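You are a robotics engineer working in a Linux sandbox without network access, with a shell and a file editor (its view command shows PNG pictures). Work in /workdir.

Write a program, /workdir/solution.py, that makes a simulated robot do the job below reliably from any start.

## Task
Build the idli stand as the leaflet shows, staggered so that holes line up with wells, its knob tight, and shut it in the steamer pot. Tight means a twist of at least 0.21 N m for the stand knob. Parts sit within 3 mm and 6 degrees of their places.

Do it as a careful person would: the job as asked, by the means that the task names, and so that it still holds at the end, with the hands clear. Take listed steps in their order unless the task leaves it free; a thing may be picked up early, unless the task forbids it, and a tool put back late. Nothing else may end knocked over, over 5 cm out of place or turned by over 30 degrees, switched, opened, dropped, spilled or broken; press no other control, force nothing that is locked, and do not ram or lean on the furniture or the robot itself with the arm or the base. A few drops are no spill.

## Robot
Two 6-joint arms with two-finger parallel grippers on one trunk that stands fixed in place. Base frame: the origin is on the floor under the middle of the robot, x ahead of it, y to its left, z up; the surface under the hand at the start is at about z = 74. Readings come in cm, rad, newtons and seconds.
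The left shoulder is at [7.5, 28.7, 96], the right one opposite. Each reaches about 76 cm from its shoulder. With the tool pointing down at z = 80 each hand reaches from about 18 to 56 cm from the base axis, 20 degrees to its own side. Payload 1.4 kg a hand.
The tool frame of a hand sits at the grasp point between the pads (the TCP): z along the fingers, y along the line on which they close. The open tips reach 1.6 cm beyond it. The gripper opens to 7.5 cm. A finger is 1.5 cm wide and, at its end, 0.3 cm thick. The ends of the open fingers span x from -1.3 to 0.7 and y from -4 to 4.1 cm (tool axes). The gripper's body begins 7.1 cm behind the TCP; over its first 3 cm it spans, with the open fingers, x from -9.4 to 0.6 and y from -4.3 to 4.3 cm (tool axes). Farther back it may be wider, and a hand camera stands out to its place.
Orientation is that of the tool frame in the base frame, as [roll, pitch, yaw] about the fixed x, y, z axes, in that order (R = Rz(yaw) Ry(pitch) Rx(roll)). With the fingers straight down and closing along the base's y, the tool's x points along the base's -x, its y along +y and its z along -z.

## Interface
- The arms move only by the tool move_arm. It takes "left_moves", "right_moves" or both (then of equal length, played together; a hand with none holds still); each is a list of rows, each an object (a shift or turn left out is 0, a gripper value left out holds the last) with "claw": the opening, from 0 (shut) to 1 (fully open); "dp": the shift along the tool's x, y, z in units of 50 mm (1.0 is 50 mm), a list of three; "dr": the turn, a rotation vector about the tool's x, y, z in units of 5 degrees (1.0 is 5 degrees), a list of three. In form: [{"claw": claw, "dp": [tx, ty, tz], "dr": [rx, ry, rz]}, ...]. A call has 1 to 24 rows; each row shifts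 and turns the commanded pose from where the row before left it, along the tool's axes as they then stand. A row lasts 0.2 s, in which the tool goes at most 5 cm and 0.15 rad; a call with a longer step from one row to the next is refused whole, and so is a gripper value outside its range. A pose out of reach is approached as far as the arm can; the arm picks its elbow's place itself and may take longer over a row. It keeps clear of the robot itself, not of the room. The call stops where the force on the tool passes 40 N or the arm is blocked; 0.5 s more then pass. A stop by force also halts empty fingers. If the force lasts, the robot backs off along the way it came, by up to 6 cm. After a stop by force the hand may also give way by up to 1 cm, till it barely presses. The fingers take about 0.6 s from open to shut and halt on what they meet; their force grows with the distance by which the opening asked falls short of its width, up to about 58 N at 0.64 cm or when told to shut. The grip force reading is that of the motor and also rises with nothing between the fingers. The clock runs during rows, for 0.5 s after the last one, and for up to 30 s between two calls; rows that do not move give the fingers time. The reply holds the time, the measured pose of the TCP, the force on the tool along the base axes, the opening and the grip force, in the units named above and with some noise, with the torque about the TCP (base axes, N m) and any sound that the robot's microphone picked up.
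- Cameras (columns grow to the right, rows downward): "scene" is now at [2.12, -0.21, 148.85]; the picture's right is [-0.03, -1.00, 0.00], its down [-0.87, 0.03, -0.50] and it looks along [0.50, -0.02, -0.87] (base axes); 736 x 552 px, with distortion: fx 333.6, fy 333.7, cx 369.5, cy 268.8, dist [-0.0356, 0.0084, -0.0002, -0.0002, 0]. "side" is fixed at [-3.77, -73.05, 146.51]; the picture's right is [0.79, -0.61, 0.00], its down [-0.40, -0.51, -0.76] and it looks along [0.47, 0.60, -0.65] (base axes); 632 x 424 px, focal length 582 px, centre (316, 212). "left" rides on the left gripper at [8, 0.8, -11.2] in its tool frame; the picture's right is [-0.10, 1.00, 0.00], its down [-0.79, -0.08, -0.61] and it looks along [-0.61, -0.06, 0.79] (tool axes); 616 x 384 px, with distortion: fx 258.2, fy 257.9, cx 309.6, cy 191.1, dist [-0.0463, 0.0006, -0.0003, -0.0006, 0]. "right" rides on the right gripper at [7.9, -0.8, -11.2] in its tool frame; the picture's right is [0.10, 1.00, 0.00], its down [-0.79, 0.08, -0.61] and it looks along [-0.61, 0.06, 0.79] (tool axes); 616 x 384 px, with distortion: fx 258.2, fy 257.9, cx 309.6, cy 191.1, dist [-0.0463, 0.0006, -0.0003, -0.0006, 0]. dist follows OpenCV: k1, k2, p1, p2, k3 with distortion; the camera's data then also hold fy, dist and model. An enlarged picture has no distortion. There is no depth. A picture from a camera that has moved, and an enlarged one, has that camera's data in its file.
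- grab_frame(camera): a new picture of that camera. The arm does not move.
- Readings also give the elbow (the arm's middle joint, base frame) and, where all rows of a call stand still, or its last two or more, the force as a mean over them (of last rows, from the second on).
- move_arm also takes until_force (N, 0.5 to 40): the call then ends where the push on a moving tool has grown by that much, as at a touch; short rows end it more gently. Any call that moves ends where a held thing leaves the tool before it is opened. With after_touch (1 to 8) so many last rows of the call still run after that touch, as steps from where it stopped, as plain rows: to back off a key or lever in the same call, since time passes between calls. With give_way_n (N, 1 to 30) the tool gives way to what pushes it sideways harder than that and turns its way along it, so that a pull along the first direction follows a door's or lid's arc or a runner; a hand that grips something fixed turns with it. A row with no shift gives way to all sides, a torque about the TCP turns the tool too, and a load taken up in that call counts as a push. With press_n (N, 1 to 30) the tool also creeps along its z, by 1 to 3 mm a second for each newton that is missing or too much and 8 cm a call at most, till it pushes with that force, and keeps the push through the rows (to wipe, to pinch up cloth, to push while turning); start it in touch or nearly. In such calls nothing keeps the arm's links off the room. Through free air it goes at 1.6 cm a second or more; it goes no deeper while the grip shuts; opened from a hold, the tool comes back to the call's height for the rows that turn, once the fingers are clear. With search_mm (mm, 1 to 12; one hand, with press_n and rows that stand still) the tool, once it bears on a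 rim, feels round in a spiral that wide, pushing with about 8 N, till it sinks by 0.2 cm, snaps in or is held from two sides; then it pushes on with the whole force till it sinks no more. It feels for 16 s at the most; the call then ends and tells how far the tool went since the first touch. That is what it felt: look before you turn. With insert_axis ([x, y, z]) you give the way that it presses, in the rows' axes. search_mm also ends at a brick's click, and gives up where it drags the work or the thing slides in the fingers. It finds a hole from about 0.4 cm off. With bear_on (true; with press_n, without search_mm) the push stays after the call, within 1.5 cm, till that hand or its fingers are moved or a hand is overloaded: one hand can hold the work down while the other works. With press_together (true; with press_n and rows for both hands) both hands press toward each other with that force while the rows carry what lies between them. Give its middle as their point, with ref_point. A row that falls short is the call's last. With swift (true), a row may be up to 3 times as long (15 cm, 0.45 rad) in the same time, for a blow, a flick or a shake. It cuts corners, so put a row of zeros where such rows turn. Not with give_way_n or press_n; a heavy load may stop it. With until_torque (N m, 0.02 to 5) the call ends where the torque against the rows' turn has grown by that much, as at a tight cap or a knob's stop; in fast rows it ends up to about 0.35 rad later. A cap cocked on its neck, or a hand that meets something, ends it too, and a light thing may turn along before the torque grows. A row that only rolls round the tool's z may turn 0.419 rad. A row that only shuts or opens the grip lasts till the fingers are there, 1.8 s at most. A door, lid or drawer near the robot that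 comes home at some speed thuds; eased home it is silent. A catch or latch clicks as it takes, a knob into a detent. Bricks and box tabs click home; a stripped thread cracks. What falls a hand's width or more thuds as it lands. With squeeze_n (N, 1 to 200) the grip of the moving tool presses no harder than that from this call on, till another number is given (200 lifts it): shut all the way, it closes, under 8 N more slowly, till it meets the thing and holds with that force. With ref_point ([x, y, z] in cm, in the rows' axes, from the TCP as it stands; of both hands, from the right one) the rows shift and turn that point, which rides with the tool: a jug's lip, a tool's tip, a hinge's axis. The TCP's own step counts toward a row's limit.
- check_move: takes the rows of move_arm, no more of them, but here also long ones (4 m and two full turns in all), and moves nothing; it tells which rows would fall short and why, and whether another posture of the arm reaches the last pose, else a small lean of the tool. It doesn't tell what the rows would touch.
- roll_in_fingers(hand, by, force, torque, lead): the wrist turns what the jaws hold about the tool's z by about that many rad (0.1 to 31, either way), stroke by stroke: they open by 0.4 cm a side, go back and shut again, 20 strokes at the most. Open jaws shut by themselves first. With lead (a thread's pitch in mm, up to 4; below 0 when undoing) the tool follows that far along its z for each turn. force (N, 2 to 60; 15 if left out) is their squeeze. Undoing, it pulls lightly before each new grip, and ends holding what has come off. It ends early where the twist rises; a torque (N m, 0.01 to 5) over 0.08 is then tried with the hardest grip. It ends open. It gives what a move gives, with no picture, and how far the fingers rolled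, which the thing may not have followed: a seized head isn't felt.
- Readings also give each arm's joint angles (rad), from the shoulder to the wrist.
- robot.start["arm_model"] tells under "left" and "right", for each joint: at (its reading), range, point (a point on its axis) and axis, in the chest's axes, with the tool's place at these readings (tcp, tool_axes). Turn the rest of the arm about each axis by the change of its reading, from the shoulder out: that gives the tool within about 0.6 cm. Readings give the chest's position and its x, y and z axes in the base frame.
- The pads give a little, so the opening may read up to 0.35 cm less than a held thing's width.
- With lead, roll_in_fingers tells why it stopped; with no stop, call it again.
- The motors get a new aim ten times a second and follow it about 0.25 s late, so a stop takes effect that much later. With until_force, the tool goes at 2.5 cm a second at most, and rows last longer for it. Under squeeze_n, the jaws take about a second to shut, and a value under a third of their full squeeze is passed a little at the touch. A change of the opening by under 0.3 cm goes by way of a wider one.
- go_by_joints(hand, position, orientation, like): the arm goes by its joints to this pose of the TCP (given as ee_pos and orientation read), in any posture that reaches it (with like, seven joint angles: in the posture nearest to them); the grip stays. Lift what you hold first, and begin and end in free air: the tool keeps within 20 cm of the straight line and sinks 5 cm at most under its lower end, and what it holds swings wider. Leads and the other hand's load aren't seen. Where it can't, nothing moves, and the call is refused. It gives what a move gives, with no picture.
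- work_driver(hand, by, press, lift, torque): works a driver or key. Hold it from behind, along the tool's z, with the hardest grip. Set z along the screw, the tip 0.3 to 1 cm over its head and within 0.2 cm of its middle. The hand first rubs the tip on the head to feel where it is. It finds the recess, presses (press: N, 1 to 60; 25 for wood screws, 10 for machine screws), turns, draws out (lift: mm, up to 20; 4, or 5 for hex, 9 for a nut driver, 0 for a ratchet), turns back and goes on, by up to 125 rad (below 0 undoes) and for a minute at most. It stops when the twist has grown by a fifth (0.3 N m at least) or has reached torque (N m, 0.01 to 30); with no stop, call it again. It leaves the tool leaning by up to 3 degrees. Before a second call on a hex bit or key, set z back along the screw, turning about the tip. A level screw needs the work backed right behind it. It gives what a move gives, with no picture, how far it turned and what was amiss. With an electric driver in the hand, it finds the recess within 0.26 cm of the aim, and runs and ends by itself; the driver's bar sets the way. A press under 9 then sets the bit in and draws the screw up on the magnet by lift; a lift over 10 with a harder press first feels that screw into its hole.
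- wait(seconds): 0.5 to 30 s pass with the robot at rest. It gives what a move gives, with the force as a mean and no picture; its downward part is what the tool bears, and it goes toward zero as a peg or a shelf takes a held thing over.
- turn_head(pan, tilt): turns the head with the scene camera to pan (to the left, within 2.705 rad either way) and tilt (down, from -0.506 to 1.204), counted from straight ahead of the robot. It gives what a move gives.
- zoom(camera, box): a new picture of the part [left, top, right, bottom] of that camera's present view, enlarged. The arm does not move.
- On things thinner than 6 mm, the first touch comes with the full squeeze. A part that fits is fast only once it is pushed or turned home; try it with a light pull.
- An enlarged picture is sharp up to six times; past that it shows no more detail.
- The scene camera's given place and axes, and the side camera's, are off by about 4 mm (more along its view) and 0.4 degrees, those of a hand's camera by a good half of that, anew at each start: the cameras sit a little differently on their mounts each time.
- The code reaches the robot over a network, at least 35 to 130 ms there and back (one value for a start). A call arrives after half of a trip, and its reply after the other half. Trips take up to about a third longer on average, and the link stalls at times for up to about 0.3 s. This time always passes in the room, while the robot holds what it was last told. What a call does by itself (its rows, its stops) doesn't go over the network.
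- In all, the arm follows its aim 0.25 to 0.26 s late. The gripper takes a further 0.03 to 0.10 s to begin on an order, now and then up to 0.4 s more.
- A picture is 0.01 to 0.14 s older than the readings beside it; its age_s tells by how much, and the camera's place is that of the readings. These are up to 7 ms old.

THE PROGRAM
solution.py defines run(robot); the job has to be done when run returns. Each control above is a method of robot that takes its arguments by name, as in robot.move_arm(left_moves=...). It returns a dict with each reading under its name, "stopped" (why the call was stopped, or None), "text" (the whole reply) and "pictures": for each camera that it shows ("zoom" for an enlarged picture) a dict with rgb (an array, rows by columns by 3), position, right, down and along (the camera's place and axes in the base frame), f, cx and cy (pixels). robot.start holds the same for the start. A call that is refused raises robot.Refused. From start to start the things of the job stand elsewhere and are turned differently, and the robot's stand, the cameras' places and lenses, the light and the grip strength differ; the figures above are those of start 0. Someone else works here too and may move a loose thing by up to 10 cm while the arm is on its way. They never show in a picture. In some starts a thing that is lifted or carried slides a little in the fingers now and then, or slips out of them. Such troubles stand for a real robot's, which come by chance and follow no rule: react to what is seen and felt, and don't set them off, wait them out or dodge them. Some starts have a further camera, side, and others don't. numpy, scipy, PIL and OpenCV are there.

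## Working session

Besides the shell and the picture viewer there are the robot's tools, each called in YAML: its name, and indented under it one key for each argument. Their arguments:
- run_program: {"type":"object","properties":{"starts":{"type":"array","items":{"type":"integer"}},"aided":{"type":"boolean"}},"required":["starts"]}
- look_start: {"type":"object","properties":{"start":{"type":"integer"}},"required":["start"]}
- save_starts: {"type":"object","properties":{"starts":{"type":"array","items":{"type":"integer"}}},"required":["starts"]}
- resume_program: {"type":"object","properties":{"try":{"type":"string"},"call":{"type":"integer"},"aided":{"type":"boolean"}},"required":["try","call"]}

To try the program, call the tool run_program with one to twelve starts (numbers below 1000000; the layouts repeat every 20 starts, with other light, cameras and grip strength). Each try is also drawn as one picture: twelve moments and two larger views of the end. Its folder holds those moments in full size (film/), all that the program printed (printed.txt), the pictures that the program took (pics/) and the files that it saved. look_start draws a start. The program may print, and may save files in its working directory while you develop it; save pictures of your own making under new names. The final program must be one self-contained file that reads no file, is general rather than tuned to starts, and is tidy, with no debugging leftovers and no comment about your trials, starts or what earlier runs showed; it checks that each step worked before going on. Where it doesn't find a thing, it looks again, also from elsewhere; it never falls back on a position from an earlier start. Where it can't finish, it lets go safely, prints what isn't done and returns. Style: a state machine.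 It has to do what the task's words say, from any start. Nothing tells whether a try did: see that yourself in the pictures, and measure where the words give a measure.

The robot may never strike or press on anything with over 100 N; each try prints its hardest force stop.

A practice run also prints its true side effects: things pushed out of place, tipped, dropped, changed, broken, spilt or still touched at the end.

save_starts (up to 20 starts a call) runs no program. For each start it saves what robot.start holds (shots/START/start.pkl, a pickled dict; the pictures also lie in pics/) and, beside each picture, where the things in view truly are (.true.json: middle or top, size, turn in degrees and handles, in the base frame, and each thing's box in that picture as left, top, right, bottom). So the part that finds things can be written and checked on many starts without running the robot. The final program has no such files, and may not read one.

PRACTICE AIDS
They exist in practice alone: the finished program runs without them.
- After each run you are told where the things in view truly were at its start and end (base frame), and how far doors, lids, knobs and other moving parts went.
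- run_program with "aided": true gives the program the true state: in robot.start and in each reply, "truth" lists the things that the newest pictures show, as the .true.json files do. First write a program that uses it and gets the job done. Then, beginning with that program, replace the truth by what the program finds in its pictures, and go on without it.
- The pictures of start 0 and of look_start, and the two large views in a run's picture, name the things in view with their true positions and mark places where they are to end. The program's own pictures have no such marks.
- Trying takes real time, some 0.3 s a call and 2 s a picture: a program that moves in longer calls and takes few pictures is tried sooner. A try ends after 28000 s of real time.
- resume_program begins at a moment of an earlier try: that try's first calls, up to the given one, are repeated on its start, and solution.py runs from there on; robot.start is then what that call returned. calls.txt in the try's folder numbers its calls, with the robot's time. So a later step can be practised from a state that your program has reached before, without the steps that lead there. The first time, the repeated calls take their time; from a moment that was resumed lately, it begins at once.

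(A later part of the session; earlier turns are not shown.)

run_program:
  starts: [120,121,123,125,126,127,129,132,134,136,138,153]

```text
start 120: the program ran to its end; ended at 884 s after 736 calls; force stops 0; side effects: none; picture: runs/025_start120/film.png
truly, at the start (base frame, cm): idli stand middle [50.1, -3.8, 82.1], turned 79.0 degrees; spacer sleeve middle [34.5, -3.1, 75.0], turned -71.0 degrees; idli plate middle [36.7, 36.1, 75.5], turned -89.0 degrees; spacer sleeve middle [26.4, -21.1, 75.0], turned -155.0 degrees; idli plate middle [36.9, 18.1, 75.5], turned -64.0 degrees; spacer sleeve middle [61.2, -7.6, 75.0], turned -143.0 degrees; idli plate middle [54.8, 36.4, 75.5], turned -129.0 degrees; spacer sleeve middle [30.4, 2.4, 75.0], turned -115.0 degrees; idli plate middle [55.0, 18.3, 75.5], turned -79.0 degrees; steamer pot middle [54.7, -27.0, 81.8], turned -45.0 degrees; steamer lid middle [38.2, -40.5, 77.8], turned -90.0 degrees; stand knob middle [35.4, -17.0, 76.0], turned -104.0 degrees; orange tray middle [34.7, -18.5, 74.5], turned -90.0 degrees; teal tray middle [45.9, 27.2, 74.5], turned -89.0 degrees
truly, at the end (base frame, cm): idli stand middle [54.8, -27.1, 82.5], turned -92.0 degrees; spacer sleeve middle [54.8, -27.1, 83.6], turned 105.0 degrees; idli plate middle [54.9, -27.2, 81.4], turned 24.0 degrees; spacer sleeve middle [54.8, -27.1, 86.9], turned -5.0 degrees; idli plate middle [54.8, -27.1, 84.7], turned 84.0 degrees; spacer sleeve middle [54.8, -27.1, 77.0], turned 76.0 degrees; idli plate middle [54.8, -27.1, 88.0], turned 23.0 degrees; spacer sleeve middle [54.8, -27.1, 80.3], turned 60.0 degrees; idli plate middle [54.8, -27.2, 78.1], turned 85.0 degrees; steamer pot middle [54.7, -27.0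, 81.8], turned -45.0 degrees; steamer lid middle [54.8, -27.0, 92.6], turned -69.0 degrees; stand knob middle [54.8, -27.1, 90.8], turned 49.0 degrees; orange tray middle [34.0, -19.4, 74.5], turned -89.0 degrees
Looking again: the plate has slipped out of the fingers.
The stand is built, its knob is tight and it is shut in the pot.

start 121: the program ran to its end; ended at 818 s after 690 calls; force stops 0; side effects: none; picture: runs/025_start121/film.png
truly, at the start (base frame, cm): idli stand middle [45.0, -13.8, 82.1], turned -1.0 degrees; spacer sleeve middle [23.2, -13.9, 75.0], turned 116.0 degrees; idli plate middle [32.8, 24.0, 75.5], turned -93.0 degrees; spacer sleeve middle [36.5, -9.0, 75.0], turned -84.0 degrees; idli plate middle [31.8, 6.0, 75.5], turned -68.0 degrees; spacer sleeve middle [29.3, -15.1, 75.0], turned 170.0 degrees; idli plate middle [50.8, 23.1, 75.5], turned -133.0 degrees; spacer sleeve middle [27.2, -40.1, 75.0], turned -3.0 degrees; idli plate middle [49.9, 5.0, 75.5], turned -83.0 degrees; steamer pot middle [49.7, -37.0, 81.8], turned -45.0 degrees; steamer lid middle [33.2, -50.5, 77.8], turned -90.0 degrees; stand knob middle [21.2, -31.0, 75.6], turned -94.0 degrees; orange tray middle [29.7, -28.5, 74.5], turned -90.0 degrees; teal tray middle [41.3, 14.5, 74.5], turned -93.0 degrees; leaflet middle [72.3, -13.8, 87.3], turned -90.0 degrees
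truly, at the end (base frame, cm): idli stand middle [49.9, -37.1, 82.5], turned -94.0 degrees; spacer sleeve middle [49.8, -37.1, 86.9], turned -46.0 degrees; idli plate middle [49.9, -37.0, 84.7], turned 167.0 degrees; spacer sleeve middle [49.9, -37.0, 77.0], turned 176.0 degrees; idli plate middle [49.8, -37.0, 78.1], turned 167.0 degrees; spacer sleeve middle [49.8, -37.1, 80.3], turned 23.0 degrees; idli plate middle [49.9, -37.0, 88.0], turned 106.0 degrees; spacer sleeve middle [49.8, -37.1, 83.6], turned -19.0 degrees; idli plate middle [49.8, -37.0, 81.4], turned -133.0 degrees; steamer pot middle [49.7, -37.0, 81.8], turned -45.0 degrees; steamer lid middle [49.8, -37.0, 92.6], turned -48.0 degrees; stand knob middle [49.9, -37.1, 90.8], turned -119.0 degrees; orange tray middle [29.7, -28.5, 74.5], turned -90.0 degrees
Looking again: the plate has slipped out of the fingers.
Looking again: the left arm was stopped: out of reach.
The stand is built, its knob is tight and it is shut in the pot.

start 123: the program ran to its end; ended at 891 s after 807 calls; force stops 0; side effects: none; picture: runs/025_start123/film.png
truly, at the start (base frame, cm): idli stand middle [47.3, 3.8, 82.1], turned 5.0 degrees; spacer sleeve middle [37.6, -10.6, 75.0], turned -61.0 degrees; idli plate middle [46.9, 40.0, 75.5], turned -91.0 degrees; spacer sleeve middle [36.1, -22.2, 75.0], turned 161.0 degrees; idli plate middle [46.6, 21.9, 75.5], turned -66.0 degrees; spacer sleeve middle [60.0, 2.3, 75.0], turned -139.0 degrees; idli plate middle [65.0, 39.6, 75.5], turned -131.0 degrees; spacer sleeve middle [43.8, -25.4, 75.0], turned 113.0 degrees; idli plate middle [64.7, 21.6, 75.5], turned -81.0 degrees; steamer pot middle [64.7, -22.0, 81.8], turned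 -45.0 degrees; steamer lid middle [47.6, -33.8, 78.4], turned -90.0 degrees; stand knob middle [37.2, 3.9, 75.6], turned 168.0 degrees; orange tray middle [44.7, -13.5, 74.5], turned -90.0 degrees; teal tray middle [55.8, 30.8, 74.5], turned -91.0 degrees
truly, at the end (base frame, cm): idli stand middle [61.5, -16.0, 82.5], turned 55.0 degrees; spacer sleeve middle [61.5, -16.0, 80.3], turned -5.0 degrees; idli plate middle [61.5, -16.0, 78.1], turned -117.0 degrees; spacer sleeve middle [61.6, -16.1, 83.6], turned -125.0 degrees; idli plate middle [61.5, -16.0, 81.4], turned -57.0 degrees; spacer sleeve middle [61.6, -16.0, 77.0], turned -80.0 degrees; idli plate middle [61.5, -16.0, 88.0], turned -179.0 degrees; spacer sleeve middle [61.5, -16.1, 86.9], turned -165.0 degrees; idli plate middle [61.5, -16.0, 84.7], turned -119.0 degrees; steamer pot middle [61.5, -16.1, 81.8], turned -46.0 degrees; steamer lid middle [61.5, -16.1, 92.6], turned -56.0 degrees; stand knob middle [61.5, -16.0, 90.8], turned 145.0 degrees
Looking again: the plate has slipped out of the fingers.
Looking again: the plate has slipped out of the fingers.
The stand is built, its knob is tight and it is shut in the pot.

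start 125: the program ran to its end; ended at 792 s after 635 calls; force stops 0; side effects: none; picture: runs/025_start125/film.png
truly, at the start (base frame, cm): idli stand middle [57.0, 2.0, 82.1], turned 177.0 degrees; spacer sleeve middle [26.0, -0.1, 75.0], turned -138.0 degrees; idli plate middle [35.6, 36.6, 75.5], turned -88.0 degrees; spacer sleeve middle [31.0, -3.5, 75.0], turned -76.0 degrees; idli plate middle [36.1, 18.5, 75.5], turned -63.0 degrees; spacer sleeve middle [37.1, 0.1, 75.0], turned -104.0 degrees; idli plate middle [53.7, 37.0, 75.5], turned -128.0 degrees; spacer sleeve middle [45.8, -5.5, 75.0], turned 112.0 degrees; idli plate middle [54.2, 19.0, 75.5], turned -78.0 degrees; steamer pot middle [54.7, -27.0, 81.8], turned -45.0 degrees; steamer lid middle [38.2, -40.5, 77.8], turned -90.0 degrees; stand knob middle [50.3, -7.7, 75.6], turned 82.0 degrees; orange tray middle [32.3, -17.6, 74.5], turned -90.0 degrees; teal tray middle [44.9, 27.8, 74.5], turned -88.0 degrees
truly, at the end (base frame, cm): idli stand middle [54.7, -26.9, 82.5], turned -174.0 degrees; spacer sleeve middle [54.7, -27.0, 86.9], turned -90.0 degrees; idli plate middle [54.7, -26.9, 88.0], turned -149.0 degrees; spacer sleeve middle [54.7, -27.0, 83.6], turned -45.0 degrees; idli plate middle [54.7, -26.9, 84.7], turned -88.0 degrees; spacer sleeve middle [54.7, -27.0, 77.0], turned -85.0 degrees; idli plate middle [54.7, -26.9, 81.4], turned -147.0 degrees; spacer sleeve middle [54.7, -27.0, 80.3], turned 136.0 degrees; idli plate middle [54.7, -26.9, 78.1], turned -87.0 degrees; steamer pot middle [54.7, -27.0, 81.8], turned -45.0 degrees; steamer lid middle [54.7, -26.9, 92.6], turned -69.0 degrees; stand knob middle [54.7, -26.9, 90.8], turned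 86.0 degrees; teal tray middle [44.9, 27.8, 74.5], turned -88.0 degrees
The stand is built, its knob is tight and it is shut in the pot.

start 126: the program ran to its end; ended at 736 s after 613 calls; force stops 0; side effects: none; picture: runs/025_start126/film.png
truly, at the start (base frame, cm): idli stand middle [51.6, -13.3, 82.1], turned -82.0 degrees; spacer sleeve middle [32.9, -33.4, 75.4], turned -35.0 degrees; idli plate middle [36.4, 25.0, 75.5], turned -94.0 degrees; spacer sleeve middle [35.7, -23.8, 75.4], turned -28.0 degrees; idli plate middle [35.3, 6.9, 75.5], turned -69.0 degrees; spacer sleeve middle [36.4, -6.0, 75.0], turned 48.0 degrees; idli plate middle [54.5, 23.9, 75.5], turned -134.0 degrees; spacer sleeve middle [61.4, -18.6, 75.0], turned 26.0 degrees; idli plate middle [53.3, 5.8, 75.5], turned -84.0 degrees; steamer pot middle [54.7, -37.0, 81.8], turned -45.0 degrees; steamer lid middle [38.2, -50.5, 77.8], turned -90.0 degrees; stand knob middle [32.8, -13.1, 75.6], turned -24.0 degrees; orange tray middle [33.7, -28.9, 74.5], turned -89.0 degrees; teal tray middle [44.9, 15.4, 74.5], turned -94.0 degrees; leaflet middle [77.2, -13.6, 87.3], turned -91.0 degrees
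truly, at the end (base frame, cm): idli stand middle [54.7, -37.0, 82.5], turned -163.0 degrees; idli plate middle [54.7, -36.9, 84.7], turned 176.0 degrees; spacer sleeve middle [54.7, -36.9, 83.6], turned -95.0 degrees; idli plate middle [54.7, -36.9, 78.1], turned 177.0 degrees; spacer sleeve middle [54.6, -37.0, 80.3], turned -48.0 degrees; idli plate middle [54.7, -36.9, 88.0], turned 116.0 degrees; spacer sleeve middle [54.7, -36.9, 77.0], turned -46.0 degrees; idli plate middle [54.7, -36.9, 81.4], turned -123.0 degrees; steamer pot middle [54.7, -37.0, 81.8], turned -45.0 degrees; steamer lid middle [54.6, -36.9, 92.5], turned -66.0 degrees; stand knob middle [54.7, -37.0, 90.8], turned -161.0 degrees; orange tray middle [33.8, -28.9, 74.5], turned -89.0 degrees
Looking again: the built stand has slipped out of the fingers.
The stand is built, its knob is tight and it is shut in the pot.

start 127: the program ran to its end; ended at 762 s after 599 calls; force stops 0; side effects: none; picture: runs/025_start127/film.png
truly, at the start (base frame, cm): idli stand middle [52.8, -3.6, 82.1], turned 170.0 degrees; spacer sleeve middle [36.1, -29.8, 75.0], turned 49.0 degrees; idli plate middle [35.1, 35.3, 75.5], turned -89.0 degrees; spacer sleeve middle [34.7, -15.2, 75.4], turned 116.0 degrees; idli plate middle [35.5, 17.2, 75.5], turned -64.0 degrees; spacer sleeve middle [31.9, 0.8, 75.0], turned -73.0 degrees; idli plate middle [53.2, 35.6, 75.5], turned -129.0 degrees; spacer sleeve middle [28.8, -6.6, 75.0], turned 179.0 degrees; idli plate middle [53.6, 17.5, 75.5], turned -79.0 degrees; steamer pot middle [54.7, -27.0, 81.8], turned -45.0 degrees; steamer lid middle [38.2, -40.5, 77.8], turned -90.0 degrees; stand knob middle [38.7, -0.1, 75.6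], turned -121.0 degrees; orange tray middle [34.7, -18.5, 74.5], turned -90.0 degrees; teal tray middle [44.4, 26.4, 74.5], turned -89.0 degrees
truly, at the end (base frame, cm): idli stand middle [54.5, -27.0, 82.5], turned 80.0 degrees; spacer sleeve middle [54.5, -26.9, 86.9], turned 61.0 degrees; idli plate middle [54.5, -26.9, 88.0], turned 130.0 degrees; spacer sleeve middle [54.5, -26.9, 83.6], turned 27.0 degrees; idli plate middle [54.5, -26.9, 78.1], turned -168.0 degrees; spacer sleeve middle [54.5, -27.0, 77.0], turned 174.0 degrees; idli plate middle [54.5, -26.9, 84.7], turned 71.0 degrees; spacer sleeve middle [54.4, -27.0, 80.3], turned 51.0 degrees; idli plate middle [54.5, -26.9, 81.4], turned 131.0 degrees; steamer pot middle [54.7, -27.0, 81.8], turned -45.0 degrees; steamer lid middle [54.7, -26.9, 92.6], turned -69.0 degrees; stand knob middle [54.5, -27.0, 90.8], turned 100.0 degrees
The stand is built, its knob is tight and it is shut in the pot.

start 129: the program ran to its end; ended at 742 s after 598 calls; force stops 0; side effects: none; picture: runs/025_start129/film.png
truly, at the start (base frame, cm): idli stand middle [45.8, -3.8, 82.1], turned 170.0 degrees; spacer sleeve middle [29.8, -0.9, 75.0], turned -8.0 degrees; idli plate middle [31.6, 32.1, 75.5], turned -90.0 degrees; spacer sleeve middle [56.4, -5.4, 75.0], turned 161.0 degrees; idli plate middle [29.3, 13.7, 75.5], turned -84.0 degrees; spacer sleeve middle [24.0, -2.0, 75.0], turned 50.0 degrees; idli plate middle [49.7, 32.1, 75.5], turned -130.0 degrees; spacer sleeve middle [35.4, -0.3, 75.0], turned 120.0 degrees; idli plate middle [49.8, 14.0, 75.5], turned -80.0 degrees; steamer pot middle [49.7, -27.0, 81.8], turned -45.0 degrees; steamer lid middle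 [33.2, -40.5, 77.8], turned -90.0 degrees; stand knob middle [30.6, -17.2, 76.0], turned 167.0 degrees; orange tray middle [29.7, -18.5, 74.5], turned -90.0 degrees; teal tray middle [40.7, 23.1, 74.5], turned -90.0 degrees; leaflet middle [71.9, -2.1, 87.3], turned -91.0 degrees; paste cup middle [69.7, 26.5, 77.6], turned -90.0 degrees
truly, at the end (base frame, cm): idli stand middle [49.7, -27.0, 82.5], turned 74.0 degrees; spacer sleeve middle [49.6, -27.0, 83.6], turned -93.0 degrees; idli plate middle [49.6, -26.9, 88.0], turned 103.0 degrees; spacer sleeve middle [49.7, -27.0, 77.0], turned 71.0 degrees; idli plate middle [49.6, -26.9, 78.1], turned 165.0 degrees; spacer sleeve middle [49.6, -27.0, 86.9], turned -15.0 degrees; idli plate middle [49.6, -26.9, 81.4], turned 104.0 degrees; spacer sleeve middle [49.7, -27.0, 80.3], turned 22.0 degrees; idli plate middle [49.7, -26.9, 84.7], turned 164.0 degrees; steamer pot middle [49.7, -27.0, 81.8], turned -45.0 degrees; steamer lid middle [49.7, -26.9, 92.6], turned -65.0 degrees; stand knob middle [49.7, -27.0, 90.8], turned 35.0 degrees; orange tray middle [29.7, -18.5, 74.5], turned -90.0 degrees
The stand is built, its knob is tight and it is shut in the pot.

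start 132: the program ran to its end; ended at 802 s after 816 calls; force stops 0; side effects: none; picture: runs/025_start132/film.png
truly, at the start (base frame, cm): idli stand middle [35.5, 8.7, 82.1], turned 83.0 degrees; spacer sleeve middle [33.7, -20.7, 75.0], turned 26.0 degrees; idli plate middle [37.9, 45.3, 75.5], turned -91.0 degrees; spacer sleeve middle [26.2, 5.7, 75.0], turned 74.0 degrees; idli plate middle [37.7, 27.2, 75.5], turned -66.0 degrees; spacer sleeve middle [26.4, -5.9, 75.0], turned 161.0 degrees; idli plate middle [56.0, 45.1, 75.5], turned -131.0 degrees; spacer sleeve middle [54.3, 2.3, 75.0], turned -155.0 degrees; idli plate middle [55.8, 27.0, 75.5], turned -81.0 degrees; steamer pot middle [54.7, -17.0, 81.8], turned -45.0 degrees; steamer lid middle [37.6, -29.0, 78.4], turned -93.0 degrees; stand knob middle [26.4, 1.7, 75.6], turned -1.0 degrees; orange tray middle [34.7, -8.5, 74.5], turned -90.0 degrees; teal tray middle [46.8, 36.2, 74.5], turned -91.0 degrees
truly, at the end (base frame, cm): idli stand middle [54.6, -16.9, 82.5], turned -19.0 degrees; spacer sleeve middle [54.6, -16.9, 86.9], turned -45.0 degrees; idli plate middle [54.6, -16.9, 81.4], turned 87.0 degrees; spacer sleeve middle [54.5, -16.9, 77.0], turned 28.0 degrees; idli plate middle [54.6, -16.9, 84.7], turned 147.0 degrees; spacer sleeve middle [54.5, -16.9, 80.3], turned 99.0 degrees; idli plate middle [54.6, -16.8, 78.1], turned 28.0 degrees; spacer sleeve middle [54.6, -16.9, 83.6], turned 106.0 degrees; idli plate middle [54.6, -16.9, 88.0], turned 86.0 degrees; steamer pot middle [54.7, -17.0, 81.8], turned -45.0 degrees; steamer lid middle [40.6, -33.7, 77.8], turned -102.0 degrees; stand knob middle [54.6, -16.9, 90.8], turned 180.0 degrees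; teal tray middle [46.8, 36.2, 74.5], turned -91.0 degrees
Looking again: the fingers have not closed on the lid.
Looking again: the lid is not where it was.
Looking again: the lid is not where it was.
Looking again: the lid is not where it was.
Looking again: the lid is not where it was.
Looking again: the lid is not where it was.
Looking again: the lid is not where it was.
Looking again: the lid is not where it was.
Not done: setting the stand in the pot, shutting the pot.

start 134: the program ran to its end; ended at 728 s after 641 calls; force stops 0; side effects: none; picture: runs/025_start134/film.png
truly, at the start (base frame, cm): idli stand middle [51.0, 5.2, 82.1], turned 78.0 degrees; spacer sleeve middle [44.1, -4.3, 75.0], turned 132.0 degrees; idli plate middle [36.4, 41.4, 75.5], turned -93.0 degrees; spacer sleeve middle [38.5, 8.1, 75.0], turned -11.0 degrees; idli plate middle [35.5, 23.3, 75.5], turned -68.0 degrees; spacer sleeve middle [38.4, -3.8, 75.0], turned -158.0 degrees; idli plate middle [54.5, 40.5, 75.5], turned -133.0 degrees; spacer sleeve middle [28.5, -0.3, 75.0], turned 48.0 degrees; idli plate middle [53.6, 22.4, 75.5], turned -83.0 degrees; steamer pot middle [54.7, -22.0, 81.8], turned -45.0 degrees; steamer lid middle [38.2, -35.5, 77.8], turned -90.0 degrees; stand knob middle [29.0, -14.9, 76.0], turned 70.0 degrees; teal tray middle [45.0, 31.9, 74.5], turned -93.0 degrees; orange tray middle [33.2, -15.4, 74.5], turned -94.0 degrees
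truly, at the end (base frame, cm): idli stand middle [54.6, -22.0, 82.5], turned -32.0 degrees; spacer sleeve middle [54.5, -22.0, 80.3], turned 35.0 degrees; idli plate middle [54.6, -22.0, 88.0], turned 119.0 degrees; spacer sleeve middle [54.6, -22.1, 77.0], turned -116.0 degrees; idli plate middle [54.6, -22.0, 84.7], turned -180.0 degrees; spacer sleeve middle [54.6, -22.0, 83.6], turned 108.0 degrees; idli plate middle [54.6, -22.0, 78.1], turned 61.0 degrees; spacer sleeve middle [54.6, -22.0, 86.9], turned -38.0 degrees; idli plate middle [54.6, -22.0, 81.4], turned 121.0 degrees; steamer pot middle [54.7, -22.0, 81.8], turned -45.0 degrees; steamer lid middle [54.6, -21.9, 92.6], turned -71.0 degrees; stand knob middle [54.6, -22.0, 90.8], turned -50.0 degrees; teal tray middle [45.0, 31.9, 74.5], turned -93.0 degrees
The stand is built, its knob is tight and it is shut in the pot.

start 136: the program ran to its end; ended at 927 s after 777 calls; force stops 0; side effects: none; picture: runs/025_start136/film.png
truly, at the start (base frame, cm): idli stand middle [55.5, 0.5, 82.1], turned -179.0 degrees; spacer sleeve middle [29.8, -29.5, 75.0], turned -35.0 degrees; idli plate middle [35.2, 40.2, 75.5], turned -89.0 degrees; spacer sleeve middle [40.3, -2.5, 75.0], turned -91.0 degrees; idli plate middle [35.5, 22.1, 75.5], turned -64.0 degrees; spacer sleeve middle [41.5, 2.9, 75.0], turned 77.0 degrees; idli plate middle [53.3, 40.5, 75.5], turned -129.0 degrees; spacer sleeve middle [30.4, -18.7, 75.4], turned 150.0 degrees; idli plate middle [53.6, 22.4, 75.5], turned -79.0 degrees; steamer pot middle [54.7, -22.0, 81.8], turned -45.0 degrees; steamer lid middle [37.9, -34.1, 78.4], turned -91.0 degrees; stand knob middle [31.8, 2.2, 75.6], turned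 173.0 degrees; orange tray middle [34.7, -13.5, 74.5], turned -90.0 degrees; teal tray middle [44.4, 31.3, 74.5], turned -89.0 degrees
truly, at the end (base frame, cm): idli stand middle [54.7, -22.0, 82.5], turned -117.0 degrees; spacer sleeve middle [54.7, -22.0, 86.9], turned 114.0 degrees; idli plate middle [54.7, -22.0, 88.0], turned -69.0 degrees; spacer sleeve middle [54.7, -21.9, 77.0], turned -17.0 degrees; idli plate middle [54.7, -22.0, 84.7], turned -8.0 degrees; spacer sleeve middle [54.7, -22.0, 80.3], turned 142.0 degrees; idli plate middle [54.6, -22.0, 78.1], turned -126.0 degrees; spacer sleeve middle [54.7, -21.9, 83.6], turned -129.0 degrees; idli plate middle [54.6, -22.0, 81.4], turned -67.0 degrees; steamer pot middle [54.7, -22.0, 81.8], turned -45.0 degrees; steamer lid middle [54.7, -22.0, 92.5], turned -75.0 degrees; stand knob middle [54.7, -22.0, 90.8], turned -133.0 degrees; teal tray middle [44.4, 31.3, 74.5], turned -89.0 degrees
Looking again: the left arm was stopped: stopped in row 2 (left hand): the held thing left the tool; the commanded pose is now the measured one.
Looking again: the fingers have not closed on the knob.
Looking again: the lid is not where it was.
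The stand is built, its knob is tight and it is shut in the pot.

start 138: the program ran to its end; ended at 704 s after 622 calls; force stops 0; side effects: none; picture: runs/025_start138/film.png
truly, at the start (base frame, cm): idli stand middle [48.7, -14.0, 82.1], turned -90.0 degrees; spacer sleeve middle [35.6, -8.8, 75.0], turned -139.0 degrees; idli plate middle [37.7, 25.7, 75.5], turned -92.0 degrees; spacer sleeve middle [62.2, -11.1, 75.0], turned 110.0 degrees; idli plate middle [37.1, 7.6, 75.5], turned -67.0 degrees; spacer sleeve middle [57.4, -4.5, 75.0], turned -9.0 degrees; idli plate middle [55.8, 25.1, 75.5], turned -132.0 degrees; spacer sleeve middle [28.5, -15.9, 75.0], turned -47.0 degrees; idli plate middle [55.2, 7.0, 75.5], turned -82.0 degrees; steamer pot middle [54.7, -37.0, 81.8], turned -45.0 degrees; steamer lid middle [38.2, -50.5, 77.8], turned -90.0 degrees; stand knob middle [31.5, -30.3, 76.0], turned 42.0 degrees; orange tray middle [34.7, -28.5, 74.5], turned -90.0 degrees; teal tray middle [46.5, 16.4, 74.5], turned -92.0 degrees
truly, at the end (base frame, cm): idli stand middle [54.5, -36.9, 82.5], turned 175.0 degrees; spacer sleeve middle [54.5, -36.9, 80.3], turned 112.0 degrees; idli plate middle [54.6, -36.9, 88.0], turned 106.0 degrees; spacer sleeve middle [54.6, -37.0, 77.0], turned -14.0 degrees; idli plate middle [54.5, -36.9, 78.1], turned 167.0 degrees; spacer sleeve middle [54.6, -36.9, 86.9], turned -103.0 degrees; idli plate middle [54.6, -36.9, 81.4], turned 107.0 degrees; spacer sleeve middle [54.5, -36.9, 83.6], turned -169.0 degrees; idli plate middle [54.6, -36.9, 84.7], turned 166.0 degrees; steamer pot middle [54.7, -37.0, 81.8], turned -45.0 degrees; steamer lid middle [54.7, -36.9, 92.6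], turned -51.0 degrees; stand knob middle [54.5, -36.9, 90.8], turned -101.0 degrees; orange tray middle [34.7, -28.5, 74.5], turned -90.0 degrees
The stand is built, its knob is tight and it is shut in the pot.

start 153: the program ran to its end; ended at 856 s after 742 calls; force stops 0; side effects: none; picture: runs/025_start153/film.png
truly, at the start (base frame, cm): idli stand middle [48.1, -9.3, 82.1], turned -91.0 degrees; idli plate middle [37.4, 32.1, 75.5], turned -93.0 degrees; spacer sleeve middle [61.1, -10.7, 75.0], turned -146.0 degrees; idli plate middle [36.6, 14.0, 75.5], turned -68.0 degrees; spacer sleeve middle [33.7, -4.6, 75.0], turned -162.0 degrees; idli plate middle [55.8, 38.0, 75.5], turned 101.0 degrees; spacer sleeve middle [38.3, -10.1, 75.0], turned 89.0 degrees; idli plate middle [54.6, 13.1, 75.5], turned -83.0 degrees; steamer pot middle [54.7, -32.0, 81.8], turned -45.0 degrees; steamer lid middle [36.3, -45.1, 77.8], turned -88.0 degrees; stand knob middle [26.8, -17.7, 75.6], turned 45.0 degrees; orange tray middle [34.7, -23.5, 74.5], turned -90.0 degrees; teal tray middle [46.0, 22.6, 74.5], turned -93.0 degrees
truly, at the end (base frame, cm): idli stand middle [54.8, -32.0, 82.5], turned 9.0 degrees; idli plate middle [54.7, -32.0, 81.4], turned -73.0 degrees; spacer sleeve middle [54.8, -31.9, 77.0], turned -33.0 degrees; idli plate middle [54.8, -32.0, 78.1], turned -12.0 degrees; spacer sleeve middle [54.7, -32.0, 80.3], turned -93.0 degrees; idli plate middle [54.7, -32.0, 88.0], turned 165.0 degrees; spacer sleeve middle [54.8, -31.9, 83.6], turned 168.0 degrees; idli plate middle [54.7, -32.0, 84.7], turned -14.0 degrees; steamer pot middle [54.7, -32.0, 81.8], turned -45.0 degrees; steamer lid middle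 [54.6, -31.9, 92.6], turned -64.0 degrees; stand knob middle [54.8, -32.0, 90.8], turned 73.0 degrees; orange tray middle [34.7, -23.5, 74.5], turned -90.0 degrees
Looking again: the stand is not where it was.
The stand is built, its knob is tight and it is shut in the pot.
```

```bash
cd /workdir; rm -rf v/src_025; cp -r src v/src_025; for s in runs/025_*; do echo "#### $s"; grep -n "^== \(recover\|search\|give_up\|restagger\|draw_near\)\|slip_on False\|fallen\|END\|  !\|REFUSED" $s/log.txt | cut -c1-210; done
```

```text
#### runs/025_start120
199:  ! 223 move_arm stopped in row 7 (left hand): the held thing left the tool; the commanded pose is now the measured one ['stopped in row 7 (left hand): the held thing left the tool; the commanded pose is no
200:== recover call 223 t 224 real 515 cpu 23 the plate has slipped out of the fingers
452:== draw_near call 453 t 465 real 1095 cpu 41
474:== draw_near call 475 t 492 real 1174 cpu 43
753:END call 736 t 879 real 2289 cpu 60
#### runs/025_start121
258:  ! 295 move_arm stopped in row 10 (left hand): the held thing left the tool; the commanded pose is now the measured one ['heard: thud', 'stopped in row 10 (left hand): the held thing left the tool; the com
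259:== recover call 295 t 293 real 708 cpu 30 the plate has slipped out of the fingers
289:    slip_on False [ 0.47  0.09 -0.15]
313:    slip_on False [ 0.31  0.15 -0.26]
449:  ! 450 move_arm None ["left hand out of reach, approached as far as the arm can: row 1 (row 1: the arm would meet the robot's body; short by 0.5 cm and 0.0 rad)"]
450:== recover call 450 t 453 real 1096 cpu 44 the left arm was stopped: out of reach
458:  ! 467 check_move None ["left hand would fall short: row 18, 19 (row 18: the arm would meet the robot's body; short by 1.3 cm and 0.0 rad; no clear posture reaches the last pose from here; it does with the
726:END call 690 t 815 real 2077 cpu 60
#### runs/025_start123
86:  ! 132 move_arm stopped in row 10 (left hand): the held thing left the tool; the commanded pose is now the measured one ['heard: thud', 'stopped in row 10 (left hand): the held thing left the tool; the comm
87:== recover call 132 t 126 real 311 cpu 15 the plate has slipped out of the fingers
275:  ! 310 move_arm stopped in row 10 (left hand): the held thing left the tool; the commanded pose is now the measured one ['stopped in row 10 (left hand): the held thing left the tool; the commanded pose is 
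276:== recover call 310 t 290 real 724 cpu 31 the plate has slipped out of the fingers
457:== search call 482 t 443 real 1141 cpu 45
514:== draw_near call 559 t 518 real 1317 cpu 51
536:== draw_near call 582 t 543 real 1371 cpu 53
791:END call 807 t 888 real 2382 cpu 68
#### runs/025_start125
108:    slip_on False [ 0.2  -0.24 -0.17]
138:    slip_on False [ 0.23 -0.09 -0.3 ]
168:    slip_on False [ 0.33 -0.31 -0.04]
509:== draw_near call 429 t 445 real 1063 cpu 42
760:END call 635 t 789 real 2066 cpu 56
#### runs/025_start126
407:== draw_near call 412 t 415 real 970 cpu 38
554:  ! 532 move_arm stopped in row 7 (right hand): the held thing left the tool; the commanded pose is now the measured one ['stopped in row 7 (right hand): the held thing left the tool; the commanded pose is 
555:== recover call 532 t 654 real 1624 cpu 45 the built stand has slipped out of the fingers
639:END call 613 t 732 real 1854 cpu 52
#### runs/025_start127
396:== draw_near call 398 t 431 real 995 cpu 38
622:END call 599 t 757 real 1909 cpu 51
#### runs/025_start129
430:== draw_near call 410 t 427 real 1018 cpu 38
657:END call 598 t 739 real 1945 cpu 51
#### runs/025_start132
71:    slip_on False [ 0.33 -0.37  0.  ]
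668:== recover call 651 t 695 real 1965 cpu 57 the fingers have not closed on the lid
679:== recover call 675 t 710 real 2007 cpu 61 the lid is not where it was
689:== recover call 698 t 725 real 2051 cpu 65 the lid is not where it was
699:== recover call 723 t 740 real 2098 cpu 69 the lid is not where it was
709:== recover call 746 t 754 real 2141 cpu 72 the lid is not where it was
719:== recover call 768 t 768 real 2182 cpu 76 the lid is not where it was
729:== recover call 791 t 782 real 2223 cpu 79 the lid is not where it was
739:== recover call 814 t 796 real 2266 cpu 83 the lid is not where it was
742:== give_up call 815 t 798 real 2267 cpu 83
743:END call 816 t 802 real 2272 cpu 83
#### runs/025_start134
467:== draw_near call 443 t 414 real 1080 cpu 41
695:END call 641 t 725 real 2054 cpu 55
#### runs/025_start136
247:    slip_on False [-0.01  0.05 -0.03]
492:== draw_near call 480 t 485 real 1202 cpu 44
609:  ! 563 move_arm stopped in row 2 (left hand): the held thing left the tool; the commanded pose is now the measured one ['stopped in row 2 (left hand): the held thing left the tool; the commanded pose is no
610:== recover call 563 t 691 real 1875 cpu 48 the left arm was stopped: stopped in row 2 (left hand): the held thing left the tool; the commanded pose is now the measured one
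631:  ! 583 move_arm stopped in row 5 (left hand): the held thing left the tool; the commanded pose is now the measured one ['stopped in row 5 (left hand): the held thing left the tool; the commanded pose is no
639:== recover call 587 t 720 real 1930 cpu 50 the fingers have not closed on the knob
726:== recover call 679 t 829 real 2202 cpu 59 the lid is not where it was
811:END call 777 t 923 real 2454 cpu 66
#### runs/025_start138
314:    slip_on False [ 0.44 -0.33  0.03]
664:END call 622 t 701 real 1931 cpu 51
#### runs/025_start153
488:== recover call 518 t 493 real 1172 cpu 52 the stand is not where it was
525:== draw_near call 555 t 532 real 1263 cpu 56
745:END call 742 t 853 real 2145 cpu 68
```

```bash
cd /workdir; n=$(grep -n "recover" runs/025_start132/log.txt | head -1 | cut -d: -f1); sed -n "$((n-22)),$((n+32))p" runs/025_start132/log.txt | cut -c1-190; grep -n "lid" runs/025_start132/log.txt | head -20 | cut -c1-150
```

```text
      fit PLATE.outline pic 617 moved [ 0.01 -0.05  0.01] lean 0.2 yaw -4 share 0.83
    track True [ 54.55 -16.93  89.72] yaw -4 lean 0.2 
    slide 618 [ 54.53 -16.99  91.27] lag [ 0.06  0.02  0.06  0.07 -0.17  0.05] F [-1.4  0.3 -6.4] T [-0.01  0.01 -0.02]
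    settle 621 [ 54.61 -16.95  91.4 ] lag [-0.02 -0.01 -0.08  0.03  0.06 -0.03] F [ 0.9  0.2 -6.4] T [-0.01  0.   -0.02] trim [-0.11 -0.06 -0.06]
    slide 622 [ 54.72 -16.94  91.07] lag [-0.12 -0.03 -0.25  0.01  0.23  0.01] F [-0.2 -0.5 -5.3] T [0.01 0.08 0.01]
    bear 0.0 623 [ 54.41 -17.08  90.54] lag [ 0.19  0.12  0.28 -0.17 -0.55  0.13] F [4.3 1.9 2.4] T [-0.06  0.29 -0.07]
    release 624 opening 4.51 [ 54.43 -16.86  90.66] lag [ 0.17 -0.1   0.16  0.13 -0.32  0.1 ] F [ 0.2 -0.3 -1.6] T [0.02 0.04 0.  ]
    slide 625 [ 54.34 -16.87  94.54] lag [ 0.25 -0.09  0.28  0.12 -0.58 -0.38] F [-7.  -2.2 -3.5] T [ 0.04 -0.03 -0.02]
== look call 625 t 679 real 1912 cpu 53
    state at call 626
    scene tiers 0 top_spacer False covered True plates 0 spacers 0 knob True
       lid [ 54.7  -17.04  88.25] yaw 0 lean 0.3
       knob [ 42.76 -35.78  74.2 ] yaw 0 lean 0.0
== pick call 646 t 683 real 1955 cpu 57
    lid [ 54.7  -17.04  88.25] right [50.37 14.9  94.25 -0.01 39.75] -> set_aside
    settle 647 [ 54.61 -16.83  97.42] lag [ 0.06 -0.2  -0.17 -0.1   0.27  0.17] F [ 1.1 -0.3  1.3] T [-0.02  0.09  0.04] trim [0. 0. 0.]
      fit LID.handle pic 648 moved [-0.07  0.56  0.42] lean 0.2 yaw -0 share 0.42
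    sight lid [ 54.63 -16.48  88.67] off [-0.07  0.56  0.42] 
    slide 649 [ 54.66 -16.46  95.79] lag [-0.07 -0.02 -0.12 -0.19  0.01  0.02] F [2.4 0.  2.1] T [-0.02  0.09  0.03]
    slide 650 [ 54.67 -16.47  94.69] lag [-0.09 -0.01 -0.02  0.06  0.09  0.07] F [0.  0.4 1.4] T [ 0.03  0.06 -0.01]
    settle 650 [ 54.67 -16.47  94.69] lag [-0.09 -0.01 -0.02  0.06  0.09  0.07] F [0.  0.4 1.4] T [ 0.03  0.06 -0.01] trim [ 0.04 -0.09 -0.12]
    grip 651 opening 0.00 [ 54.64 -16.48  94.4 ] lag [-0.06 -0.    0.27  0.24 -0.04  0.12] F [-1.6 -0.8  0.8] T [ 0.03 -0.04  0.01]
== recover call 651 t 695 real 1965 cpu 57 the fingers have not closed on the lid
    bear 0.0 651 [ 54.64 -16.48  94.4 ] lag [-0.06 -0.    0.27  0.24 -0.04  0.12] F [-1.6 -0.8  0.8] T [ 0.03 -0.04  0.01]
    release 652 opening 4.48 [ 54.6  -16.38  94.58] lag [-0.02 -0.1   0.09 -0.14 -0.16 -0.15] F [6.1 1.7 1.4] T [-0.04  0.08  0.02]
    slide 653 [ 54.48 -16.59  97.37] lag [ 0.1   0.12  0.33  0.39 -0.23  0.13] F [-0.8 -0.9 -4.4] T [ 0.02 -0.11 -0.03]
== look call 653 t 698 real 1967 cpu 57
    state at call 654
    scene tiers 0 top_spacer False covered True plates 0 spacers 0 knob True
== pick call 673 t 702 real 2001 cpu 61
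    lid [ 54.69 -17.03  88.26] right [50.67 14.91 94.26 -0.   62.74] -> set_aside
    settle 674 [ 55.01 -16.82  97.34] lag [-0.05 -0.13 -0.08 -0.02  0.17  0.38] F [3.5 1.2 2.2] T [ 0.    0.14 -0.06] trim [0. 0. 0.]
      fit LID.handle pic 675 moved [-0.58 -0.3   0.93] lean 0.2 yaw 0 share 0.16
== recover call 675 t 710 real 2007 cpu 61 the lid is not where it was
    bear 0.0 675 [ 54.89 -16.72  97.24] lag [ 0.07 -0.24  0.02 -0.02  0.07  0.26] F [3.5 1.2 2.2] T [ 0.    0.14 -0.06]
    release 676 opening 6.17 [ 54.98 -16.75  97.27] lag [-0.02 -0.2  -0.   -0.05  0.04 -0.06] F [-0.2  0.1 -0.2] T [-0.03  0.    0.02]
== look call 676 t 712 real 2009 cpu 61
    state at call 677
    scene tiers 0 top_spacer False covered True plates 0 spacers 0 knob True
== pick call 696 t 716 real 2044 cpu 65
    lid [ 54.68 -17.03  88.27] right [50.45 14.91 94.27 -0.   46.76] -> set_aside
    settle 697 [ 54.76 -16.84  97.32] lag [-0.02 -0.17 -0.05 -0.14  0.1  -0.02] F [ 0.4 -0.2  1. ] T [0.   0.06 0.01] trim [0. 0. 0.]
      fit LID.handle pic 698 moved [-0.4   0.33  0.34] lean 0.3 yaw -0 share 0.36
== recover call 698 t 725 real 2051 cpu 65 the lid is not where it was
    bear 0.0 698 [ 54.68 -16.85  97.32] lag [ 0.07 -0.17 -0.05 -0.12  0.05  0.05] F [ 0.4 -0.2  1. ] T [0.   0.06 0.01]
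    release 699 opening 6.17 [ 54.77 -16.96  97.16] lag [-0.03 -0.05  0.11 -0.13 -0.19  0.13] F [-2.1 -0.1 -0.4] T [-0.03 -0.02 -0.01]
== look call 699 t 726 real 2053 cpu 65
    state at call 700
    scene tiers 0 top_spacer False covered True plates 0 spacers 0 knob True
== pick call 720 t 730 real 2090 cpu 68
    lid [ 54.68 -17.03  88.27] right [ 50.52  14.8   94.27 -44.9   54.83] -> set_aside
    settle 722 [ 54.87 -17.29  97.16] lag [-0.03  0.21  0.11  0.44 -0.39 -0.05] F [-3.  -2.5 -2.1] T [ 0.03 -0.07 -0.04] trim [ 0.06 -0.3   0.01]
      fit LID.handle pic 723 moved [-0.87  0.19  1.09] lean 0.3 yaw -0 share 0.20
== recover call 723 t 740 real 2098 cpu 69 the lid is not where it was
    bear 0.0 723 [ 54.8  -17.22  97.11] lag [ 0.04  0.13  0.16  0.36 -0.44 -0.03] F [-3.  -2.5 -2.1] T [ 0.03 -0.07 -0.04]
5:       lid [ 36.84 -28.63  75.2 ] yaw -0 lean 4.0
42:    slide 107 [25.92  5.99 76.13] lag [ 0.05 -0.1   0.02 -0.18  0.12  0.09] F [-2.4  3.2  3.4] T [ 0.06  0.09 -0.03]
43:    slide 108 [25.95  5.98 75.06] lag [ 0.02 -0.09  0.09 -0.21 -0.08 -0.06] F [0.3 0.3 1.6] T [0.07 0.   0.02]
48:    slide 110 [25.99  6.02 78.14] lag [-0.02 -0.13  0.02  0.05  0.29 -0.12] F [ 0.8  0.5 -2.3] T [-0.03 -0.08  0.  ]
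55:    slide 114 [35.49  8.76 93.39] lag [-0.03 -0.01  0.06  0.05  0.05 -0.15] F [-3.4  4.3 -3.4] T [-0.06 -0.09 -0.1 ]
61:    slide 117 [35.42  8.89 93.45] lag [ 0.11  0.04 -0.   -0.1  -0.04 -0.08] F [ 0.4 -0.3 -1.3] T [-0.03 -0.02 -0.01]
68:    slide 120 [35.41  8.83 92.33] lag [ 0.07 -0.   -0.17  0.18  0.1  -0.05] F [0.6 0.4 2.4] T [ 0.03  0.07 -0.01]
69:    slide 121 [35.45  8.85 91.45] lag [ 0.03 -0.03  0.06  0.02  0.   -0.14] F [-0.7 -0.6  1.4] T [0.06 0.08 0.04]
70:    slide 122 [35.79  8.47 90.97] lag [-0.31  0.35 -0.81  1.01  1.13  0.14] F [-0.4  0.9  3.6] T [0.07 0.05 0.02]
73:    slide 123 [35.53  8.84 93.53] lag [-0.05 -0.01 -0.08  0.19  0.09 -0.05] F [-1.5  0.5 -2.3] T [-0.03 -0.08 -0.01]
79:    slide 126 [35.26  9.03 93.61] lag [ 0.04 -0.   -0.16  0.28  0.11  0.03] F [ 4.2 -4.   1.9] T [0.05 0.06 0.04]
85:    slide 129 [34.98  9.16 93.48] lag [ 0.07  0.   -0.03  0.1   0.01  0.01] F [ 2.2 -0.6 -0.1] T [-0.02 -0.04 -0.01]
91:    slide 132 [35.1   9.07 93.27] lag [ 0.15 -0.1   0.18 -0.07 -0.27  0.12] F [-1.5  1.8 -1.4] T [ 0.02  0.   -0.02]
97:    slide 135 [35.01  9.09 93.54] lag [ 0.08  0.02 -0.09  0.19 -0.05  0.12] F [ 1.4 -1.   0.9] T [-0.02  0.   -0.02]
99:    slide 136 [35.11  9.13 92.25] lag [-0.03 -0.02 -0.04 -0.22 -0.18 -0.06] F [0.2 0.3 1.5] T [0.03 0.08 0.01]
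100:    slide 137 [35.04  9.14 91.5 ] lag [ 0.05 -0.04  0.06 -0.19 -0.19 -0.02] F [-0.2  0.6  2. ] T [0.1  0.09 0.  ]
101:    slide 138 [35.07  8.96 90.27] lag [ 0.02  0.15 -0.06  0.28  0.33  0.12] F [1.2 0.7 2.4] T [ 0.03  0.06 -0.05]
102:    slide 139 [35.13  9.08 89.69] lag [-0.04  0.03 -0.18  0.32  0.44 -0.04] F [ 0.  -0.5  2. ] T [0.03 0.05 0.01]
104:    slide 140 [35.04  9.02 79.67] lag [ 0.04  0.08 -0.13  0.34  0.5  -0.04] F [ 1.4 -0.3  4.4] T [0.06 0.07 0.01]
107:    slide 142 [34.94  9.3  93.37] lag [ 0.15 -0.2   0.08  0.01 -0.06 -0.23] F [-2.3  1.3 -3.9] T [-0.06 -0.06  0.02]
```

```bash
cd /workdir && ls && wc -l src/* && cat tools/build.sh && cat tools/runlib.py && ls runs | tail -15
```

```text
pics
runs
shots
solution.py
src
start0
tools
v
   163 src/a_core.py
   311 src/b_vision.py
   102 src/c_things.py
   267 src/d_arm.py
   262 src/e_plan.py
   326 src/f_scene.py
   690 src/g_job.py
  2121 total
#!/bin/bash
cd /workdir; cat src/*.py "$@" > solution.py; python3 -m py_compile solution.py && rm -rf __pycache__
exec(open('/workdir/tools/data.py').read())
import zlib,os
class Run:
    def __init__(s,name):
        s.d=f'/workdir/runs/{name}'; s.dev=pickle.loads(zlib.decompress(open(s.d+'/dev.pkl','rb').read())); s.fits=s.dev['fits']
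        calls=[l.split() for l in open(s.d+'/calls.txt')]; pc=[int(c[0]) for c in calls if c[3] in('zoom','grab_frame')]
        files=sorted([f for f in os.listdir(s.d+'/pics') if f.endswith('.png') and not f.startswith('000')],key=lambda f:int(f.split('_')[0]))
        s.n=(len(pc),len(files)); s.files=dict(zip(pc[-len(files):] if s.dev['states'] and 'resumed' in name else pc,files))
    def view(s,f):
        p=s.d+'/pics/'+s.files[f['call']]; j=json.load(open(p[:-3]+'json')); j['rgb']=cv2.imread(p)[...,::-1]
        return View(j,Pose(f['vp'],f['vR']))
    def at(s,call,tag=''): return [f for f in s.fits if f['call']==call and tag in f['tag']]
def fpose(f): return Pose(f['p'],f['R'])
def gpose(f): return Pose(f['gp'],f['gR'])
def show(run,call,k=1):
    F=run.at(call); v=run.view(F[0]); im=np.ascontiguousarray(np.clip(v.rgb,0,255).astype(np.uint8)); im=cv2.resize(im,None,fx=k,fy=k,interpolation=cv2.INTER_CUBIC); seen=set()
    for f in F:
        if f['tag'] in seen: continue
        seen.add(f['tag'])
        px=v.project(fpose(f).apply(HOLES)) if f['tag']=='holes' else eval(f['tag']).in_picture(v,fpose(f))[1]
        for x,y in px: cv2.circle(im,(int(round((x+.5)*k*8-4)),int(round((y+.5)*k*8-4))),12,(0,255,0) if len(seen)==1 else (255,0,0),-1,cv2.LINE_AA,3)
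    return im[::-1,::-1] if v.pose.R[2,1]>0 else im
class ReplayHead:
    """serves the recorded head pictures of the survey that began at a call"""
    def __init__(s,run,call):
        st=run.dev['states'][call]; s.level=Pose(*st['level']); s.pics=[]; c=call+1
        while c in run.files and c<call+30:
            p=run.d+'/pics/'+run.files[c]; j=json.load(open(p[:-3]+'json')); j['rgb']=cv2.imread(p)[...,::-1]; s.pics.append(View(j,s.level@picture_pose(j))); c+=1
        s.lens=View(run.dev['start']['pictures']['scene'],Pose(*st['lens'])); s.k=0; s.asked=0
    def look(s,point=None,radius=None):
        s.k+=1; s.asked+=1
        if s.k<=4: return s.pics[s.k-1]
        ok=[v for v in s.pics if v.pose.p[2]>140 and v.inside(v.project(point),.8*min(radius*v.scale(point),270))]
        return max(ok,key=lambda v:v.focal[0]) if ok else s.pics[0]
class Stub:
    def __init__(s,start): s.start=start
def replay(run,call):
    st=run.dev['states'][call]; job=Job(Stub(run.dev['start'])); P=lambda t:t and Pose(*t); K={k.name:k for k in (LYING_SPACER,SPACER,PLATE,KNOB,LID,STAND,BUILT_STAND)}
    job.head=ReplayHead(run,call); job.back,job.stagger=st['back'],P(st['stagger']); vars(job).update(st['flags']); job.uncalibrated=[]
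    job.delivery=st['delivery'] and getattr(job,st['delivery'],None); job.taken=st['taken'] and Thing(K[st['taken'][0]],P(st['taken'][1]))
    for a,d in zip(job.arms,st['arms']):
        vars(a).update(d); a.aim,a.goal,a.reading=P(d['aim']),P(d['goal']),P(d['reading']); a.load=d['load'] and Thing(K[d['load'][0]],P(d['load'][1])); a.allows=lambda poses:True
    job.scene=Scene(job.head,job.back); job.scene.overviews=ReplayHead(run,min(run.dev["states"])).pics[:1]+job.scene.overviews; return job
024_start115
024_start119
024_start133
025_start120
025_start121
025_start123
025_start125
025_start126
025_start127
025_start129
025_start132
025_start134
025_start136
025_start138
025_start153
```

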